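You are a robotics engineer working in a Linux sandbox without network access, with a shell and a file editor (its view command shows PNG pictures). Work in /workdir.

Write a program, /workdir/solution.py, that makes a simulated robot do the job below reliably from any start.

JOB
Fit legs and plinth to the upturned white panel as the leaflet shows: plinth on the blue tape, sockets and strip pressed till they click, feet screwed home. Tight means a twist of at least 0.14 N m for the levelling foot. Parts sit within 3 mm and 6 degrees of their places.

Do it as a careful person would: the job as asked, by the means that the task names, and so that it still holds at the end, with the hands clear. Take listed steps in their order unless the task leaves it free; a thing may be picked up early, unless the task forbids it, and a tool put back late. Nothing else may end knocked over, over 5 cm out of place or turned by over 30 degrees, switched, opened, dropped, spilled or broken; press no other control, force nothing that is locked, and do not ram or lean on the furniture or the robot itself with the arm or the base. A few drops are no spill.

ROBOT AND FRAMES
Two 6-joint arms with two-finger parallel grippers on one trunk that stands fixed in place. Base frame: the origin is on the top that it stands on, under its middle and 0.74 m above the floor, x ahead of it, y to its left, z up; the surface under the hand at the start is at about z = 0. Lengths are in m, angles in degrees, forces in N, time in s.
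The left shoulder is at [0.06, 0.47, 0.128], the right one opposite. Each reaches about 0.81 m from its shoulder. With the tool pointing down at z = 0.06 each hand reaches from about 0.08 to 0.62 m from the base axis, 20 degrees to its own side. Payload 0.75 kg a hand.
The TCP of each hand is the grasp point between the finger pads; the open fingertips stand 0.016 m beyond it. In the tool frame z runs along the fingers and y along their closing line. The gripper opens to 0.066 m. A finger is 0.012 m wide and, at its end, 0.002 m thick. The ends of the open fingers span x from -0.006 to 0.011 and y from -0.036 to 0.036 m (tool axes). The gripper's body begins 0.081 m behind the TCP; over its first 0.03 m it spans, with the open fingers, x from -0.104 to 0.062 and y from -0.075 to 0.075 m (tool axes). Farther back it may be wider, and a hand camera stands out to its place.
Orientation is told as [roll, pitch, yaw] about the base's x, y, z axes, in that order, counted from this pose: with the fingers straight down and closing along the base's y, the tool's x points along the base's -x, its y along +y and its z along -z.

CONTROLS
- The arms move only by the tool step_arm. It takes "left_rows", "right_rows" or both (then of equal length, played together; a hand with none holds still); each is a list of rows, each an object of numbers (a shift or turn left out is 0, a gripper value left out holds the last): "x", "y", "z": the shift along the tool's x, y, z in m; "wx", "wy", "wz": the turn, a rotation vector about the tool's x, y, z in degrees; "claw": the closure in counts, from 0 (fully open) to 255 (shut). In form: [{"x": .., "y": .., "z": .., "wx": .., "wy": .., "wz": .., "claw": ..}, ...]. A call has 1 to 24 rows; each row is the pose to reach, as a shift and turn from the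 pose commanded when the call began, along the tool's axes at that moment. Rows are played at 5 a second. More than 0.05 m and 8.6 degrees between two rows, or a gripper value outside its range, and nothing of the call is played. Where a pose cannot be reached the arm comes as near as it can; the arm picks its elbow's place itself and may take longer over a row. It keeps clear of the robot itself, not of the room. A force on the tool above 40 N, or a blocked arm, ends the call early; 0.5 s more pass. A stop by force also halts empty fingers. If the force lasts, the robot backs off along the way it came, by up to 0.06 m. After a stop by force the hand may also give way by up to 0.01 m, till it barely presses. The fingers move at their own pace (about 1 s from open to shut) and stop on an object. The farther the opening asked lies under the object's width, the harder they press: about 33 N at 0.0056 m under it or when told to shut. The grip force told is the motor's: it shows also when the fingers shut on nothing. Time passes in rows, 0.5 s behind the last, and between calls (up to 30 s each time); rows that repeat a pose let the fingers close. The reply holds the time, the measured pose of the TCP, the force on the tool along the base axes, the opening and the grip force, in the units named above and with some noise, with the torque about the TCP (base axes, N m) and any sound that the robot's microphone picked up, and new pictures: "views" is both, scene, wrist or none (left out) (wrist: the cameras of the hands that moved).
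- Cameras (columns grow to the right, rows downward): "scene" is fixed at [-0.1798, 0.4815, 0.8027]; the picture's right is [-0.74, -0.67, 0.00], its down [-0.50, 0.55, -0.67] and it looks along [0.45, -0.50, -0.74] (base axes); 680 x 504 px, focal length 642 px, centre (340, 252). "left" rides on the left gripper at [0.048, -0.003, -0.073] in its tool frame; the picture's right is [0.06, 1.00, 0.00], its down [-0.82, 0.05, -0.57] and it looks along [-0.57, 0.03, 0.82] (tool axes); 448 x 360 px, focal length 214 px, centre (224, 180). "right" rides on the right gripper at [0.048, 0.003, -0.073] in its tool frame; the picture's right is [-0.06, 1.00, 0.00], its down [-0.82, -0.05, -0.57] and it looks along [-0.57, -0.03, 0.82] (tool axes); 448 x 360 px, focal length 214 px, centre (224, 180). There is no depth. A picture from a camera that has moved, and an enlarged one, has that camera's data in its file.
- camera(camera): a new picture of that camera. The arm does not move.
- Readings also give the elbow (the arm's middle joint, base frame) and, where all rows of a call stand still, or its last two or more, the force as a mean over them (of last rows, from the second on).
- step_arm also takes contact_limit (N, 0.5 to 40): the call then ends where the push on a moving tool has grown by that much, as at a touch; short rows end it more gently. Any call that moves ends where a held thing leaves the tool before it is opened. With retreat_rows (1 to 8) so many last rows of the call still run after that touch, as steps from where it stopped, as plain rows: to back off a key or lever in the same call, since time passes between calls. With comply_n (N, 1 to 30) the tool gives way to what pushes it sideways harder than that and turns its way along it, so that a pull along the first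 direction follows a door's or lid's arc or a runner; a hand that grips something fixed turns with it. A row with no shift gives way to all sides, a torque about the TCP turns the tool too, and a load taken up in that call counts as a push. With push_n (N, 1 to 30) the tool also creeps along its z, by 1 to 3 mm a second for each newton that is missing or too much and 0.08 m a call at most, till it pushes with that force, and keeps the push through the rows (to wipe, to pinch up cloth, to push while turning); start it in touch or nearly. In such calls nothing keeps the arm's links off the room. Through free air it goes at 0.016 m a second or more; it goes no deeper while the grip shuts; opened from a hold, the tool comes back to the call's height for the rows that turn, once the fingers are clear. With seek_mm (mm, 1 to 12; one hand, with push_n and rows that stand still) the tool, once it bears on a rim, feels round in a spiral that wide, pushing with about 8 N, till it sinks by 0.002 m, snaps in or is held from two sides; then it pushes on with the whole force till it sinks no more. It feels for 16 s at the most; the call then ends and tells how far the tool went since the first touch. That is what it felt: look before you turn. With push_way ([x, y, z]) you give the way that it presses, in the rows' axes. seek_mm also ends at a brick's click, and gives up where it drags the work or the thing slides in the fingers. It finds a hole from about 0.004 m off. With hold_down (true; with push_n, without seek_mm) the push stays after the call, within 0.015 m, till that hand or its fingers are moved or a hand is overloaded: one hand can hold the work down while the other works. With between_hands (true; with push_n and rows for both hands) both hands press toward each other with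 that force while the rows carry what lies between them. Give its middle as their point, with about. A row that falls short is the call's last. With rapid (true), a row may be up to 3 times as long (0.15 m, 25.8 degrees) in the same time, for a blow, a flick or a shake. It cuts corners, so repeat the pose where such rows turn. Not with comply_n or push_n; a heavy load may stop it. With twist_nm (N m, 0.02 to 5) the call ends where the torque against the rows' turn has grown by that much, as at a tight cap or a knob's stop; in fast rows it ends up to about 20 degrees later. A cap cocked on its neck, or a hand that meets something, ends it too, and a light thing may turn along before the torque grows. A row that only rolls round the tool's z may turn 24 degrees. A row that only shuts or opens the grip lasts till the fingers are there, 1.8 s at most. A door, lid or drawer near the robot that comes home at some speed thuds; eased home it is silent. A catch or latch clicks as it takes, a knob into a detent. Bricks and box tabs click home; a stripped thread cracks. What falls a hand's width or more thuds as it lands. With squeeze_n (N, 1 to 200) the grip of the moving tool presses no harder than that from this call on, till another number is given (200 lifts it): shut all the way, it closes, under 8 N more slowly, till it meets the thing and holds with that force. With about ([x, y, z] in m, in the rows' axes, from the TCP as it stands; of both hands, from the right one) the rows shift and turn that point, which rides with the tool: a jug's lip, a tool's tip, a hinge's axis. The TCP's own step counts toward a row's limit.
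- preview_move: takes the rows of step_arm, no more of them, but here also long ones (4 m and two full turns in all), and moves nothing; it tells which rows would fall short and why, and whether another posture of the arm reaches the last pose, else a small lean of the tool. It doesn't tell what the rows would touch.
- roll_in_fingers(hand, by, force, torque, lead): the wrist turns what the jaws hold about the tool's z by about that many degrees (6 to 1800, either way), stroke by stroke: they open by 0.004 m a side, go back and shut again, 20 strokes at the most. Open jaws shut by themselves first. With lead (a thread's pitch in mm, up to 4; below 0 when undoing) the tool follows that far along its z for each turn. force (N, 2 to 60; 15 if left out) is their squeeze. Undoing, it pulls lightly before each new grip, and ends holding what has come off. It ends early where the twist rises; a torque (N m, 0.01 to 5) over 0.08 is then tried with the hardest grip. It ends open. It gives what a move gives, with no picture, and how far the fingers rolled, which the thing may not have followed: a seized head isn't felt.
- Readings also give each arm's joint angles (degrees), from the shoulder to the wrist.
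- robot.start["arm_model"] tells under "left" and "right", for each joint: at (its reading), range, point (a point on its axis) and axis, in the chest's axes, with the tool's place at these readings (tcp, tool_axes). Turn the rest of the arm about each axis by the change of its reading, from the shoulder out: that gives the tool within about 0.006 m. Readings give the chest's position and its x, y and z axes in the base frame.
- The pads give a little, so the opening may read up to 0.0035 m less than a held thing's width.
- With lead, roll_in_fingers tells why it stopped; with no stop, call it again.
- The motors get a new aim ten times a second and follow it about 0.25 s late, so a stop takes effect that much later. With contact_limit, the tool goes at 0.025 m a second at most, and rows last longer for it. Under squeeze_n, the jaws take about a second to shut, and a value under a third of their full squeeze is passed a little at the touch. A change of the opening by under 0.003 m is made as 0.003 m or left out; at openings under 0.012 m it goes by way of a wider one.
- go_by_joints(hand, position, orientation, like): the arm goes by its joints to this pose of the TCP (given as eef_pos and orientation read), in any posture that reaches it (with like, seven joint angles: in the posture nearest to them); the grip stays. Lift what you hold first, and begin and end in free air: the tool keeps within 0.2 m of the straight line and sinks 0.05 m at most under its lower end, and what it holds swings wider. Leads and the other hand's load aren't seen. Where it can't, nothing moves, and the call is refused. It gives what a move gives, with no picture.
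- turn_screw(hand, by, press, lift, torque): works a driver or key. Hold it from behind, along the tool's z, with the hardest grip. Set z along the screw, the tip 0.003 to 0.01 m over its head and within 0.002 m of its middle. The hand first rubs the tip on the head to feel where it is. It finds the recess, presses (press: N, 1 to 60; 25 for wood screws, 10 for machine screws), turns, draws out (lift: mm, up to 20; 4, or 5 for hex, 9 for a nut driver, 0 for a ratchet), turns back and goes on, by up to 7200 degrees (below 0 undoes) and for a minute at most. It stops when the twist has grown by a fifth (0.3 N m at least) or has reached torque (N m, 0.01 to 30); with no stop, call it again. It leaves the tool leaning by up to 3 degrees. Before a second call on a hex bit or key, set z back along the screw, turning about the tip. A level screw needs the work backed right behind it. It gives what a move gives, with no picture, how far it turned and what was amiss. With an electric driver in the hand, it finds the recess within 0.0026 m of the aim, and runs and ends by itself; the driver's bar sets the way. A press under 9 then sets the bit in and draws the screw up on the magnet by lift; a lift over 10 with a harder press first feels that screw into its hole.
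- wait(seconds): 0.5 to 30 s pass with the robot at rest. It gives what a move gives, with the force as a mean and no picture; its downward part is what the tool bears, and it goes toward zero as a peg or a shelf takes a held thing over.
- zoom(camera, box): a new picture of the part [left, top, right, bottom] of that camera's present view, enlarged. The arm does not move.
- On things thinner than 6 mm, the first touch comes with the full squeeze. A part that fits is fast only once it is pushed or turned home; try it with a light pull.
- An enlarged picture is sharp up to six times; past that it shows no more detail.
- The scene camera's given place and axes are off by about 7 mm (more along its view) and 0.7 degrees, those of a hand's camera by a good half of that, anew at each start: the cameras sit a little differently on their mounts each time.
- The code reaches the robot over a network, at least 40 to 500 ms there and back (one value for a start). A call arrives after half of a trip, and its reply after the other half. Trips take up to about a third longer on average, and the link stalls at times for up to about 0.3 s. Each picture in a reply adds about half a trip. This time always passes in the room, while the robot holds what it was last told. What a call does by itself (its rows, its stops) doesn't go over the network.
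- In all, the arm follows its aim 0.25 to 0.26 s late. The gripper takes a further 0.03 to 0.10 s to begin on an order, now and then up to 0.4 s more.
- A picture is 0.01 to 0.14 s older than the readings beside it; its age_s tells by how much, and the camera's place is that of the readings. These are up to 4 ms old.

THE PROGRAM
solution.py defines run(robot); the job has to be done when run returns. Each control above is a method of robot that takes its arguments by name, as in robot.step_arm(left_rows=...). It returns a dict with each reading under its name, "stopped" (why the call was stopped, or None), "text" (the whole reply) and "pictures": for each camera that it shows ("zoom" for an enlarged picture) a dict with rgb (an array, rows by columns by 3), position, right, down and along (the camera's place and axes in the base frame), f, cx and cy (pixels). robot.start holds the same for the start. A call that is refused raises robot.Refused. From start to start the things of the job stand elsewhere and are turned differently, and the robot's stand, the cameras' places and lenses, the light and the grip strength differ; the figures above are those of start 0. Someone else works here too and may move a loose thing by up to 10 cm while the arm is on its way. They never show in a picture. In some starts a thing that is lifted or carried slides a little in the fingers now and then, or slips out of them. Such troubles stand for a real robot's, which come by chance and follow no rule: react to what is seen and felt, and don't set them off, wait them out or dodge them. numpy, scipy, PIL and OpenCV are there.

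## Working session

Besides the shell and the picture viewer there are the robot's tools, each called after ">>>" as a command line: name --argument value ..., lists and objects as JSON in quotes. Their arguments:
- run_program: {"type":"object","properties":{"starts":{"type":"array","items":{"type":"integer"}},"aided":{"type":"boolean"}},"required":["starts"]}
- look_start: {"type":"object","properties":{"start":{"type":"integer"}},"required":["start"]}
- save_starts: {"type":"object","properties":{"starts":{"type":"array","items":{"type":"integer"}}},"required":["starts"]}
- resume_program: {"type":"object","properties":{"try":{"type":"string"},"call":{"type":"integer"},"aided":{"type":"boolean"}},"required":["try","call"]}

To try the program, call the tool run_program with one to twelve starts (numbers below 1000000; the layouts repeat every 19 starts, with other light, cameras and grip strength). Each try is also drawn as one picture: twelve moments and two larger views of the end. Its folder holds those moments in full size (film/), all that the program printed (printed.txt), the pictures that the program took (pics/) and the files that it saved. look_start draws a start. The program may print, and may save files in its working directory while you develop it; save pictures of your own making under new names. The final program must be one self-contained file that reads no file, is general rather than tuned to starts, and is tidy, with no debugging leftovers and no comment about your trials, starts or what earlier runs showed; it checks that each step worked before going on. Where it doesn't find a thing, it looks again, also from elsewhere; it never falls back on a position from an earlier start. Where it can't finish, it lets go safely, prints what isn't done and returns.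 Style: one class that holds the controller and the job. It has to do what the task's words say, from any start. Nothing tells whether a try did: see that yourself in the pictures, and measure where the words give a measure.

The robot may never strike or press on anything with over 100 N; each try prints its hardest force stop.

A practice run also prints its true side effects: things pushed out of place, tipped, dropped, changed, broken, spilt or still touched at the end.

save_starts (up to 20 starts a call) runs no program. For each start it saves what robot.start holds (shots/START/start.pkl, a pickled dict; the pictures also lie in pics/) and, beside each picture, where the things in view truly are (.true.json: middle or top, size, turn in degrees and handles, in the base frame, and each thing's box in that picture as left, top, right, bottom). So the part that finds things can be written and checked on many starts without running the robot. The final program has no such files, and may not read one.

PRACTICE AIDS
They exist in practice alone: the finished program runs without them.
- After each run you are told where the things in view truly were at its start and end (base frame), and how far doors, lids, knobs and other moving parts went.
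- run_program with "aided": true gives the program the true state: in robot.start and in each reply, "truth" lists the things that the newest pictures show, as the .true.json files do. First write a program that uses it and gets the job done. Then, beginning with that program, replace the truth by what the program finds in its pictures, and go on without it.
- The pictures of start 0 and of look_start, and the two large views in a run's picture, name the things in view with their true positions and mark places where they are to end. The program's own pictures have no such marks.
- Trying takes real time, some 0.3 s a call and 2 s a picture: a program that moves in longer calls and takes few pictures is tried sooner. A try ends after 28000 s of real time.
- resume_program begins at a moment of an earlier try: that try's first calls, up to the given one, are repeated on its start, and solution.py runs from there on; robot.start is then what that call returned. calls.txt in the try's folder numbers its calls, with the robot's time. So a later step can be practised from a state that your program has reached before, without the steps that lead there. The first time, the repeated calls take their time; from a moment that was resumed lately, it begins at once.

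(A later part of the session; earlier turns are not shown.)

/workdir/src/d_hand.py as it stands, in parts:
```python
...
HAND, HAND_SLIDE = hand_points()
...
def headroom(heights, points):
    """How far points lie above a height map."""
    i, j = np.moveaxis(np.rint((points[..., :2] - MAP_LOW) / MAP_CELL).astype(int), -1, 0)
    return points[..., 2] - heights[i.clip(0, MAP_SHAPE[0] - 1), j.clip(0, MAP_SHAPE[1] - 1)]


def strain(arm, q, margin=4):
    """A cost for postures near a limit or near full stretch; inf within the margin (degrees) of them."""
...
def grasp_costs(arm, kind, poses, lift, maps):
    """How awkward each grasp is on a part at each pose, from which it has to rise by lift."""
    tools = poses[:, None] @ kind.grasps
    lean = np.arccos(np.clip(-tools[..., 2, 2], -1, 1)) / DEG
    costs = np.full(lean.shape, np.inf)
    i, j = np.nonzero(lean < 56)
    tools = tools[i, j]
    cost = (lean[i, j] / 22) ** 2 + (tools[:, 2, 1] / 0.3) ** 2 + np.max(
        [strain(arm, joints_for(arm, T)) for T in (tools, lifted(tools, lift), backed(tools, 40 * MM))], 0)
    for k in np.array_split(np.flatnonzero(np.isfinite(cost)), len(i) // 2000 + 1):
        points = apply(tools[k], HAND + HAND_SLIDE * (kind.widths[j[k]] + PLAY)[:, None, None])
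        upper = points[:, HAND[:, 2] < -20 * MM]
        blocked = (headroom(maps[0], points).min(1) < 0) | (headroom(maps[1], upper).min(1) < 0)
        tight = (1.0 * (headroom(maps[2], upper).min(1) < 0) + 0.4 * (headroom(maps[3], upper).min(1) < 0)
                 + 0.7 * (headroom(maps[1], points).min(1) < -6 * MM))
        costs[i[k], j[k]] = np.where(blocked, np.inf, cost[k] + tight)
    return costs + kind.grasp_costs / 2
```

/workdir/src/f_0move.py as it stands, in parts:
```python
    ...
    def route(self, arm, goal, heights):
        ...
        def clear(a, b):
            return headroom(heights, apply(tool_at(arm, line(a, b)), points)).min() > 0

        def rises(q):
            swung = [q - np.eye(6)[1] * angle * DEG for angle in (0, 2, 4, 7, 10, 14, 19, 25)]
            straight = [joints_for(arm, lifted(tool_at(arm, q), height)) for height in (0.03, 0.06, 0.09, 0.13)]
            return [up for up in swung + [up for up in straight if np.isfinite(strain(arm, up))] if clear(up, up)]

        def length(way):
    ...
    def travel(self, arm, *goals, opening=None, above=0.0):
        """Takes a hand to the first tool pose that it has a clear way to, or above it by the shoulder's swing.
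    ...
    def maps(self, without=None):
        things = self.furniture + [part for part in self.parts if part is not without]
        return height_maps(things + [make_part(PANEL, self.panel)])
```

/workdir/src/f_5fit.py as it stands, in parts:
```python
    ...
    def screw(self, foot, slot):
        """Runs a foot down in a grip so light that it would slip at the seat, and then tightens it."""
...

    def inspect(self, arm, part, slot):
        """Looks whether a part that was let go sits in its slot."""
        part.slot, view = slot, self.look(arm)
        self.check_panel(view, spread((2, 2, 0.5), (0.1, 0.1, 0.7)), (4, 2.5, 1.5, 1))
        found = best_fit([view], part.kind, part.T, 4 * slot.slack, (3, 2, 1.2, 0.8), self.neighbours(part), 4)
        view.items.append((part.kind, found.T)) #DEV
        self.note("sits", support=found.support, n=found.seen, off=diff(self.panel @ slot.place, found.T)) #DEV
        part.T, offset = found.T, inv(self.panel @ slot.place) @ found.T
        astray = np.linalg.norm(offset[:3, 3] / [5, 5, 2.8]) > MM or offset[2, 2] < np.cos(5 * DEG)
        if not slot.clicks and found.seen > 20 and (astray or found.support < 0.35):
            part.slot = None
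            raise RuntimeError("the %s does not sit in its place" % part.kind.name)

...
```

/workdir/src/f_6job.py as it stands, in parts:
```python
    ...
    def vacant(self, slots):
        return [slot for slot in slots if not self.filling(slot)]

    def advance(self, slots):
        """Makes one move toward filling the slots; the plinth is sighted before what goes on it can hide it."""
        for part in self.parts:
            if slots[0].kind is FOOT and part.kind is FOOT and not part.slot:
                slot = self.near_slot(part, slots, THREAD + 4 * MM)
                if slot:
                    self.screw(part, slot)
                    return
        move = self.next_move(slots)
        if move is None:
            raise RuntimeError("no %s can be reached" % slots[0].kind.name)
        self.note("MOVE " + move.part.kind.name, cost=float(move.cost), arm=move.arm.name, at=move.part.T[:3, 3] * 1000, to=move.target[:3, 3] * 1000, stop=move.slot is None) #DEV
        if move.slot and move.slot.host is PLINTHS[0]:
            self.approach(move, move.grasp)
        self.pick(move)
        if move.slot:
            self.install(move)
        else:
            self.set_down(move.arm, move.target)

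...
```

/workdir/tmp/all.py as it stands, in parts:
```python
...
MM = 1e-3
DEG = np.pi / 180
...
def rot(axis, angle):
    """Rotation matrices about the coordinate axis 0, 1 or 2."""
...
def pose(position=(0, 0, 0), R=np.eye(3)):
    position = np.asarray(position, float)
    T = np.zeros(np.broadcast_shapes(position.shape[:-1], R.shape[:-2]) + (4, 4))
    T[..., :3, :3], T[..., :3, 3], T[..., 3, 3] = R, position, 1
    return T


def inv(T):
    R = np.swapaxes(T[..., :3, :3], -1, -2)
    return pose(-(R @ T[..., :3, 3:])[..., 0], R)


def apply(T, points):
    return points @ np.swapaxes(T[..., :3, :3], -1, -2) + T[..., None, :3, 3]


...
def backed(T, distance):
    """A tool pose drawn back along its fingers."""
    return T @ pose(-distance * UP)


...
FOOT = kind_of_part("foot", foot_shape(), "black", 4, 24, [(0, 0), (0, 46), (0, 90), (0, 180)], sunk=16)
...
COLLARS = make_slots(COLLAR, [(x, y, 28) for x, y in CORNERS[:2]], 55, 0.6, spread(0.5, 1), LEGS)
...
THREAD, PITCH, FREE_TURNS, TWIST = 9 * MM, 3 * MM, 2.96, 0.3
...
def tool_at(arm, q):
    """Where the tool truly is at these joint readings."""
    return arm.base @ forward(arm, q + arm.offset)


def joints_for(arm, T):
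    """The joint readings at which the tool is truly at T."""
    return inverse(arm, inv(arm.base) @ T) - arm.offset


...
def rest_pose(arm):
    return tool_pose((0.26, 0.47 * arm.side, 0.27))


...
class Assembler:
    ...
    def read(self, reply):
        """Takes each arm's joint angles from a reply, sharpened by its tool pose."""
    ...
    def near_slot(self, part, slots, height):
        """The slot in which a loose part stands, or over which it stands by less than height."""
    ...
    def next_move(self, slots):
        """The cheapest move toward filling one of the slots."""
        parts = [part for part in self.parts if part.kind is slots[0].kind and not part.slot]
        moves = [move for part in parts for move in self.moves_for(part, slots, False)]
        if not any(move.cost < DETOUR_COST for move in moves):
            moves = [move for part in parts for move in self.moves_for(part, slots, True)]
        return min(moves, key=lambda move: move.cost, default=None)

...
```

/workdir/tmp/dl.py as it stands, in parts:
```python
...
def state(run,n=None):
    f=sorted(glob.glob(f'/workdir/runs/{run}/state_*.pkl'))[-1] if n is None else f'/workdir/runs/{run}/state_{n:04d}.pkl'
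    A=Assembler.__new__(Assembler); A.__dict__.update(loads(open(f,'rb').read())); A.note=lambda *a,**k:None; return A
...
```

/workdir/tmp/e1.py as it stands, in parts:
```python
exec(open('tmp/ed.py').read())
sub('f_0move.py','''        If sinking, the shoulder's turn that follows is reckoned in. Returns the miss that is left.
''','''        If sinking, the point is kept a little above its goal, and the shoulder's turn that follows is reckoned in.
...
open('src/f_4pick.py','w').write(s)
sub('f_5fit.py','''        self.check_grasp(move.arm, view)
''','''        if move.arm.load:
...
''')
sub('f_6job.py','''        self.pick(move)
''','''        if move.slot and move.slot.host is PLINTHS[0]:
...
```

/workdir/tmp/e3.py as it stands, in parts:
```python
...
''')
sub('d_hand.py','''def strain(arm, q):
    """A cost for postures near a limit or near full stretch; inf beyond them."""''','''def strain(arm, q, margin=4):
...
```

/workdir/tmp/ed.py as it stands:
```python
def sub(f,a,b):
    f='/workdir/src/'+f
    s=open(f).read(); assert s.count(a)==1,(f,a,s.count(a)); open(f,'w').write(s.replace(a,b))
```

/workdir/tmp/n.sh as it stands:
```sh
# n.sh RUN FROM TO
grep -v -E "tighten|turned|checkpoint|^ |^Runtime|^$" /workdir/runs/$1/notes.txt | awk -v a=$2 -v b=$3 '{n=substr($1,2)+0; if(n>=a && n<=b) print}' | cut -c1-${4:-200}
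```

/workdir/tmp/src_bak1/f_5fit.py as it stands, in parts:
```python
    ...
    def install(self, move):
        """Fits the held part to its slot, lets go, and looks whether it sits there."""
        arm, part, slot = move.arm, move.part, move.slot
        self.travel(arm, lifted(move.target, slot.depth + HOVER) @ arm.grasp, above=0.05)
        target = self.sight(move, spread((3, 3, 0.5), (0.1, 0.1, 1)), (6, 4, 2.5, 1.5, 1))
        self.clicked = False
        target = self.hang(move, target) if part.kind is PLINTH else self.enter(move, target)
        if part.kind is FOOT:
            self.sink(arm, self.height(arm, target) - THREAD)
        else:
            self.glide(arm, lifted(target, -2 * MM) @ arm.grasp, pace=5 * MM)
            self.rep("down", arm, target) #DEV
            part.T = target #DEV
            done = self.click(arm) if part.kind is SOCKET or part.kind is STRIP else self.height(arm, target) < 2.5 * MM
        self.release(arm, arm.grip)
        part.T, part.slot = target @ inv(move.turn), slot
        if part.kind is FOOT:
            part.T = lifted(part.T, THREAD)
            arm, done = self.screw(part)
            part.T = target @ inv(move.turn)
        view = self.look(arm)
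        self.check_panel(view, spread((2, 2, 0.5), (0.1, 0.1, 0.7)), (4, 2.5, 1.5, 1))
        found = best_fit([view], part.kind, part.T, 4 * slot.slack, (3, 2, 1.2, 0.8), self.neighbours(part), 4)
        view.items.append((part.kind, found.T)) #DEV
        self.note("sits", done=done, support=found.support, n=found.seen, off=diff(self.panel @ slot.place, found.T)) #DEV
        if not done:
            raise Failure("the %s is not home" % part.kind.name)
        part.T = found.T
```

```bash
cd /workdir; for r in 43 46 39; do echo == $r; n=$(grep SETBACK runs/032_start$r/notes.txt | head -1 | sed 's/^\[\([0-9]*\).*/\1/'); bash tmp/n.sh 032_start$r $((n-22)) $((n+70)) 170 | head -48; done
```

```text
== 43
[541 0s] pick look merit=0.82 moved=[-0.5 -0.1 -0.2 -0.1  0.1 -0.1]
[544 1144s] gripped width=15.4 miss=[-0.   0.5 -0.3 -0.1  0.2  0. ]
[548 0s] grasp firm=0.69 n=42 d=[-0.3 -0.4 -0.  -0.   0.   0. ] tipped=0.7 t=1.37 slid=0.72 e=[-1.4 -0.4 -1.4 -0.  -2.5  0.1]
[548 0s] panel support=0.87 n=65 off=[-0.2 -0.1  0.1 -0.   0.   0.3]
[555 1168s] align miss=0.66 nudges=5
[556 1171s] hang at=[-0.1 -3.  29.6 -0.1 -0.2  0.2] F=[ 0.1  1.1 -2.6] width=15.4
[557 1173s] hang at=[ 0.4  1.5 31.  -0.1 -0.1  0.1] F=[-0.3  0.2 -0.5] width=15.4
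[558 1175s] hang at=[ 0.4  1.8  7.9 -0.  -0.2  0.1] F=[-1.  -0.5 -3.5] width=15.4
[559 1178s] down at=[-0.6  1.8  4.5  0.1  0.5  0. ] F=[2.3 3.2 9.9] width=15.4
[561 1182s] SETBACK why=Traceback (most recent call last):
[608 1301s] track support=0.69 n=3568 off=[-0.   0.1 -0.   0.1 -0.  -0.2]
[608 1301s] parts n=17 p=plinth 0.86 strip 0.81 grille 0.89
[608 1301s] MOVE plinth cost=1.08 arm=left at=[210.6 -30.   17.9] to=[209.6 -28.5  18. ] stop=False
[610 0s] pick look merit=0.93 moved=[ 0.1  0.1 -0.1  0.   0.  -0. ]
[614 1339s] gripped width=15.4 miss=[-0.1  0.3 -0.1 -0.3 -0.2  0.1]
[617 0s] grasp firm=0.97 n=45 d=[-0.4 -0.1 -0.3 -0.   0.1  0.1] tipped=0.93 t=0.41 slid=0.98 e=[-0.2 -0.1 -0.8 -0.2  0.3  0.1]
[617 0s] panel support=0.81 n=102 off=[ 1.3 -0.1  0.2  0.  -0.   0.3]
[623 1358s] align miss=0.74 nudges=4
[624 1362s] hang at=[-1.9 -3.3 30.1 -0.1  0.4 -0.1] F=[-1.2  6.3 -4.4] width=15.4
[625 1363s] hang at=[-0.3  1.1 28.1 -0.1  0.3 -0.1] F=[ 0.9 -6.7 -0.2] width=15.4
[626 1366s] hang at=[-1.1  1.   3.9 -0.2  0.5 -0. ] F=[ 2.9 -7.2 -1.5] width=15.4
[627 1368s] down at=[-0.3  1.2 -0.6  0.1 -0.2 -0. ] F=[ 2.  -2.1  0.8] width=15.4
[630 0s] panel support=0.88 n=27 off=[-1.1 -0.4  0.  -0.   0.  -0.3]
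[630 0s] sits support=0.86 n=100 off=[ 1.1  0.6 -0.1 -0.3  0.1  0.4]
[630 0s] MOVE grille cost=1.43 arm=left at=[459.2 212.8  22.5] to=[209.  -28.6  60. ] stop=False
== 46
[616 1253s] align miss=0.54 nudges=8
[616 1253s] hover at=[-0.3  0.2 50.9 -0.3  0.3 -0.1] F=[-1.7  4.1 -1.7] width=15.0
[617 1256s] sunk at=[ 1.1  0.5 -4.4  0.1 -0.9 -0.2] F=[ 0.  -1.4  0.6] width=15.0
[618 1258s] sunk at=[ 0.6  0.2 -6.2  0.2 -1.2 -0.2] F=[ 0.7 -1.1  2.1] width=15.0
[619 0s] grasp firm=0.81 n=60 d=[-0.7 -0.  -0.2  0.  -0.1  0.1] tipped=0.88 t=-1.65 slid=0.92 e=[ 1.3 -0.1  1.   0.  -3.5 -0.2]
[621 0s] grasp firm=0.81 n=61 d=[-0.6 -0.2 -0.4 -0.  -0.1 -0. ] tipped=0.9 t=-1.83 slid=0.92 e=[ 2.  -0.1  0.8 -0.1 -4.  -0.2]
[621 0s] panel support=0.79 n=56 off=[-0.1  0.  -0.1 -0.   0.  -0. ]
[621 0s] hostraw off=[-0.2  1.8 -0.1  0.   0.   0.2]
[621 0s] host support=0.39 n=6 off=[-0.2  2.  -0.1 -0.1  0.   0.2]
[626 1269s] align miss=0.5 nudges=5
[626 1269s] hover at=[-2.   0.2 51.9 -0.3  0.5 -0.1] F=[-0.8  4.6 -3. ] width=15.0
[627 1272s] sunk at=[ 1.2  0.5 -8.   0.1 -1.3 -0.2] F=[-1.8  5.  -3.4] width=15.0
[628 1274s] sunk at=[  1.6   0.8 -12.5   0.2  -1.8  -0.2] F=[ 0.  2. -3.] width=15.0
[629 0s] grasp firm=0.83 n=60 d=[-0.7 -0.  -0.3  0.  -0.1 -0.2] tipped=0.88 t=-1.79 slid=0.91 e=[ 0.6 -0.2  1.3 -0.1 -3.4 -0.2]
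[630 1278s] down at=[-1.5  0.4  3.9 -0.1  0.7 -0.1] F=[ 0.7 -3.9  1. ] width=15.0
[632 1281s] SETBACK why=Traceback (most recent call last):
[679 1394s] track support=0.75 n=2932 off=[-1.2  0.5  0.2  0.   0.  -0.2]
[679 1394s] parts n=17 p=strip 0.83 grille 0.90
[679 1394s] MOVE grille cost=0.06 arm=right at=[216.6 -28.   60.2] to=[215.3 -26.1  60. ] stop=False
[681 0s] panel support=0.85 n=134 off=[-0.8  0.4 -0.1 -0.  -0.   0.2]
[681 0s] hostraw off=[-0.1  1.4 -0.1  0.2  0.   0.1]
[681 0s] host support=0.72 n=111 off=[-0.1  1.  -0.1  0.2  0.   0.1]
[683 0s] pick look merit=0.76 moved=[-0.4 -0.3 -1.2 -0.   0.   0.3]
[686 1425s] gripped width=15.0 miss=[ 0.6  0.3 -0.3 -0.2  0.1 -0.2]
[689 0s] grasp firm=0.89 n=72 d=[0.7 0.  0.4 0.  0.  0. ] tipped=0.91 t=1.71 slid=0.94 e=[ 0.1  0.1  0.9  0.2  0.6 -0.1]
[689 0s] panel support=0.77 n=141 off=[ 0.2 -0.3 -0.1 -0.  -0.  -0.2]
[689 0s] hostraw off=[ 0.1  1.5 -0.1 -0.2  0.  -0. ]
[689 0s] host support=0.73 n=32 off=[ 0.1  1.8 -0.1 -0.2  0.  -0. ]
[693 1439s] align miss=0.31 nudges=3
[693 1439s] hover at=[-0.2  0.2 49.8 -0.   0.1  0. ] F=[ 0.1 -0.6 -1.9] width=15.0
[694 1442s] sunk at=[ 0.3  0.2 -1.  -0.2 -0.5  0. ] F=[-0.4 -2.4 -0.5] width=15.0
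[695 1444s] sunk at=[  1.7  -0.1 -12.5  -0.7  -1.9   0.1] F=[-0.9 -1.9 -2. ] width=15.0
[696 0s] grasp firm=0.89 n=69 d=[-0.5 -0.  -0.4 -0.  -0.   0.1] tipped=0.9 t=-0.89 slid=0.89 e=[ 0.1 -0.  -0.7 -0.1 -0.4  0.1]
[697 1448s] down at=[ 0.3 -0.2 -1.3 -0.  -0.1  0.1] F=[-1.  -1.6 -1.6] width=15.0
[700 0s] panel support=0.78 n=27 off=[-0.1 -0.2  0.   0.   0.   0. ]
[700 0s] sits support=0.9 n=104 off=[-0.3  2.1 -0.8  0.   0.2  0. ]
[700 0s] MOVE strip cost=1.58 arm=left at=[327.8 348.8  33.4] to=[215.3 -25.3  99. ] stop=False
== 39
[249 0s] pick look merit=0.87 moved=[-0.1 -0.   0.8 -0.2  0.   1.3]
[252 462s] gripped width=22.9 miss=[-0.1 -0.  -0.5 -0.  -0.1 -0.1]
[256 0s] grasp firm=0.95 n=94 d=[ 0.3  0.2 -0.5 -0.3  0.   0.1] tipped=0.94 t=0.18 slid=0.95 e=[ 0.5  0.2 -0.8 -0.4 -0.1  0. ]
[256 0s] panel support=0.72 n=160 off=[ 0.2  0.1 -0.   0.   0.  -0.1]
[258 0s] grasp firm=0.93 n=94 d=[ 0.1  0.2 -0.1 -0.4  0.   0.2] tipped=0.93 t=0.12 slid=0.93 e=[ 0.1  0.2 -0.2 -0.5  0.   0.1]
[258 0s] panel support=0.84 n=252 off=[-0.2  0.1 -0.2 -0.  -0.   0.1]
[261 479s] align miss=0.39 nudges=3
[261 479s] hover at=[ 0.5  0.6 24.7  0.2  0.1 -0.1] F=[ 0.2  0.1 -0.2] width=22.9
[262 481s] sunk at=[-0.1 -0.6 -8.9 -0.5  1.1 -0.1] F=[ 5.3 -7.7  0.3] width=22.9
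[263 483s] down at=[ 0.2 -0.5 -0.5  0.1  0.1  0. ] F=[-0.9  0.5  0. ] width=22.9
[266 0s] panel support=0.86 n=274 off=[ 0.1 -0.  -0.1 -0.  -0.   0.1]
[266 0s] sits support=0.94 n=98 off=[-0.1  0.  -0.1  0.  -0.2 -0.4]
[266 0s] MOVE collar cost=3.7 arm=right at=[ 450.4 -330.1   22.5] to=[215.6  11.8  46. ] stop=False
[269 0s] pick look merit=-0.2 moved=[-2.7 -1.1 -0.2  0.  -0.   0.2]
[269 0s] SETBACK why=Traceback (most recent call last):
[316 602s] track support=0.77 n=4402 off=[-0.1 -0.3  0.3  0.   0.  -0.1]
[316 602s] parts n=17 p=plinth 0.77 strip 0.75 grille 0.85 collar 0.92 collar 0.91 foot 0.83 foot 0.84 foot 0.82 foot 0.68
[316 602s] MOVE collar cost=3.03 arm=right at=[ 427.8 -293.3   22.6] to=[215.7  12.2  46. ] stop=False
[318 0s] pick look merit=0.98 moved=[-0.2  0.1 -0.  -0.1 -0.1 -0.1]
[321 641s] gripped width=34.8 miss=[-0.3  0.   0.6 -0.  -0.1  0. ]
[324 0s] grasp firm=0.87 n=162 d=[-0.   0.3 -0.1  0.   0.  -0.2] tipped=0.87 t=0.0 slid=0.87 e=[-0.   0.3 -0.2  0.1 -0.  -0.2]
[324 0s] panel support=0.86 n=349 off=[ 0.2 -0.2  0.   0.  -0.   0. ]
[324 0s] hostraw off=[-0.  -0.  -0.2 -0.3 -0.3 -0.2]
[324 0s] host support=0.98 n=4 off=[-0.4  0.4 -0.2 -0.3 -0.3 -0.2]
[326 0s] grasp firm=0.89 n=162 d=[ 0.   0.3 -0.3  0.1 -0.  -0. ] tipped=0.89 t=-0.26 slid=0.89 e=[ 0.   0.3 -0.3  0.1 -0.2 -0.1]
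[326 0s] panel support=0.9 n=241 off=[-0.1  0.2 -0.1  0.   0.  -0. ]
[326 0s] hostraw off=[-0.  -0.1 -0.3 -0.  -0.3 -0.3]
[326 0s] host support=0.94 n=37 off=[-0.5 -0.  -0.3 -0.  -0.3 -0.3]
[332 662s] align miss=0.24 nudges=6
[332 662s] hover at=[ 0.1 -0.2 61.  -0.4  0.2 -0.1] F=[ 1.3  2.4 -0.3] width=34.8
[333 664s] sunk at=[-0.   0.4 -6.8  1.  -0.2 -0.1] F=[1.1 1.7 0. ] width=34.8
[334 668s] down at=[ 0.1 -0.9  0.  -0.2  0.  -0.1] F=[0.3 4.6 3.5] width=34.8
[337 0s] panel support=0.93 n=235 off=[-0.   0.2  0.2  0.  -0.  -0. ]
[337 0s] sits support=0.91 n=98 off=[-0.6 -0.5 -0.3  0.2 -0.5 -0.7]
[337 0s] MOVE collar cost=2.69 arm=right at=[ 453.2 -246.2   22.8] to=[395.6  17.9  46. ] stop=False
```

```bash
cd /workdir; python3 - <<'E'
import sys; sys.path.insert(0,'tmp')
from ed import sub
sub('f_0move.py','''            return [up for up in swung + [up for up in straight if np.isfinite(strain(arm, up))] if clear(up, up)]
''','''            aslant = [joints_for(arm, pose(rot(2, angle * DEG) @ (aside, 0, 0.015)) @ tool_at(arm, q))
                      for aside in (0.02, 0.035) for angle in range(0, 360, 45)]
            straight, aslant = ([up for up in some if np.isfinite(strain(arm, up, 2))] for some in (straight, aslant))
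            return [up for up in swung + straight if clear(up, up)] or [up for up in aslant if clear(up, up)]
''')
sub('d_hand.py','''        tight = (1.0 * (headroom(maps[2], upper).min(1) < 0) + 0.4 * (headroom(maps[3], upper).min(1) < 0)
                 + 0.7 * (headroom(maps[1], points).min(1) < -6 * MM))
''','''        rear = apply(backed(tools[k], 40 * MM), HAND[HAND[:, 0] < -100 * MM])
        tight = (1.0 * (headroom(maps[2], upper).min(1) < 0) + 0.4 * (headroom(maps[3], upper).min(1) < 0)
                 + 0.7 * (headroom(maps[1], points).min(1) < -6 * MM) + 3.0 * (headroom(maps[2], rear).min(1) < 0))
''')
sub('f_5fit.py','''        part.T, offset = found.T, inv(self.panel @ slot.place) @ found.T
        astray = np.linalg.norm(offset[:3, 3] / [5, 5, 2.8]) > MM or offset[2, 2] < np.cos(5 * DEG)
        if not slot.clicks and found.seen > 20 and (astray or found.support < 0.35):
''','''        part.T = found.T
        if not slot.clicks and found.seen > 20 and (found.support < 0.35 or not self.seated(part, slot, 2.8 * MM)):
''')
sub('f_5fit.py','''    def inspect(self, arm, part, slot):
''','''    def seated(self, part, slot, height):
        """Whether a part is in a slot, the right way round, and within height of its end."""
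        offsets = inv(self.panel @ slot.place) @ part.T @ part.kind.symmetries
        return (np.linalg.norm(offsets[0, :3, 3] / [5 * MM, 5 * MM, height]) < 1
                and offsets[0, 2, 2] > np.cos(5 * DEG) and offsets[:, 0, 0].max() > np.cos(12 * DEG))

    def inspect(self, arm, part, slot):
''')
sub('f_6job.py','''            if slots[0].kind is FOOT and part.kind is FOOT and not part.slot:
                slot = self.near_slot(part, slots, THREAD + 4 * MM)
                if slot:
                    self.screw(part, slot)
                    return
''','''            slot = part.kind is slots[0].kind and not part.slot and self.near_slot(part, slots, THREAD + 4 * MM)
            if slot and part.kind is FOOT:
                self.screw(part, slot)
                return
            if slot and not slot.clicks and part.merit > 0.75 and self.seated(part, slot, 1.5 * MM):
                part.slot = slot
                return
''')
E
python3 mk.py; cat tmp/lib.py | head -20; cat > tmp/r2.py <<'E'
exec(open('tmp/dl.py').read())
np.set_printoptions(precision=1,suppress=True,linewidth=200)
A=state('032_start38',297); arm=A.arms['right']
A.follow=lambda arm,path,opening=None: print(np.array([tool_at(arm,q)[:3,3] for q in path])[:8]*1000)
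A.travel(arm,rest_pose(arm))
A=state('032_start38',273)
m=A.next_move(A.vacant(COLLARS)); print(m.cost,m.arm.name,m.slot is None,m.target[:3,3])
E
export OMP_NUM_THREADS=1 OPENBLAS_NUM_THREADS=1; python3 tmp/r2.py
```

```text
import sys,pickle,glob,json,time,os
from PIL import Image
open('/workdir/tmp/all.py','w').write(''.join(open(f).read() for f in sorted(glob.glob('/workdir/src/[a-f]_*.py')))); exec(compile(open('/workdir/tmp/all.py').read(),'/workdir/tmp/all.py','exec'))
np.set_printoptions(precision=2,suppress=True,linewidth=180)
def campose(p): return pose(p['position'],Rotation.from_matrix(np.c_[p['right'],p['down'],p['along']]).as_matrix())
def mkview(p,T=None):
    v=Record(T=campose(p) if T is None else T,f=p['f'],centre=np.array([p['cx'],p['cy']])-0.5,rgb=p['rgb'],smooth=cv2.GaussianBlur(p['rgb'].astype(np.float32),(0,0),0.7),clear=np.pad(np.ones((p['rgb'].shape[0]-6,p['rgb'].shape[1]-6),np.uint8),3)); develop(v,p['rgb']); return v
def loadpic(path):
    p=json.load(open(path[:-4]+'.json')); p['rgb']=np.array(Image.open(path).convert('RGB')); return p
def toolpose(r,h): return pose(r[h+'_eef_pos'],Rotation.from_euler('xyz',r[h+'_orientation'],degrees=True).as_matrix()@np.diag([-1.,1,-1]))
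def draw(v,items,scale=2,gamma=1.0,r=12):
    im=cv2.resize((255*(getattr(v,'rgb',v.smooth)/255.)**gamma).astype(np.uint8),None,fx=scale,fy=scale,interpolation=cv2.INTER_CUBIC)
    for k,(shape,T) in enumerate(items):
        m=find_edges(v,shape,T,0.001,[it for j,it in enumerate(items) if j!=k])
        if m is None: continue
        for q in project(v,apply(T,m.points))[0]:
            cv2.circle(im,tuple(((q+0.5)*scale*16-8).astype(int)),r,(0,255,0),-1,cv2.LINE_AA,4)
    return im
def tile(ims,cols,out='tmp/a.png'):
    ims=list(ims)
[[ 225.6   94.   122.6]
 [ 271.3   60.1  146.6]
 [ 311.2   20.8  169.2]
 [ 344.5  -23.1  190.1]
 [ 370.7  -70.2  209.3]
 [ 389.4 -119.3  226.4]
 [ 400.5 -169.1  241.4]
 [ 404.1 -218.4  254.2]]
8.109523495222486 right False [0.2 0.1 0. ]
```

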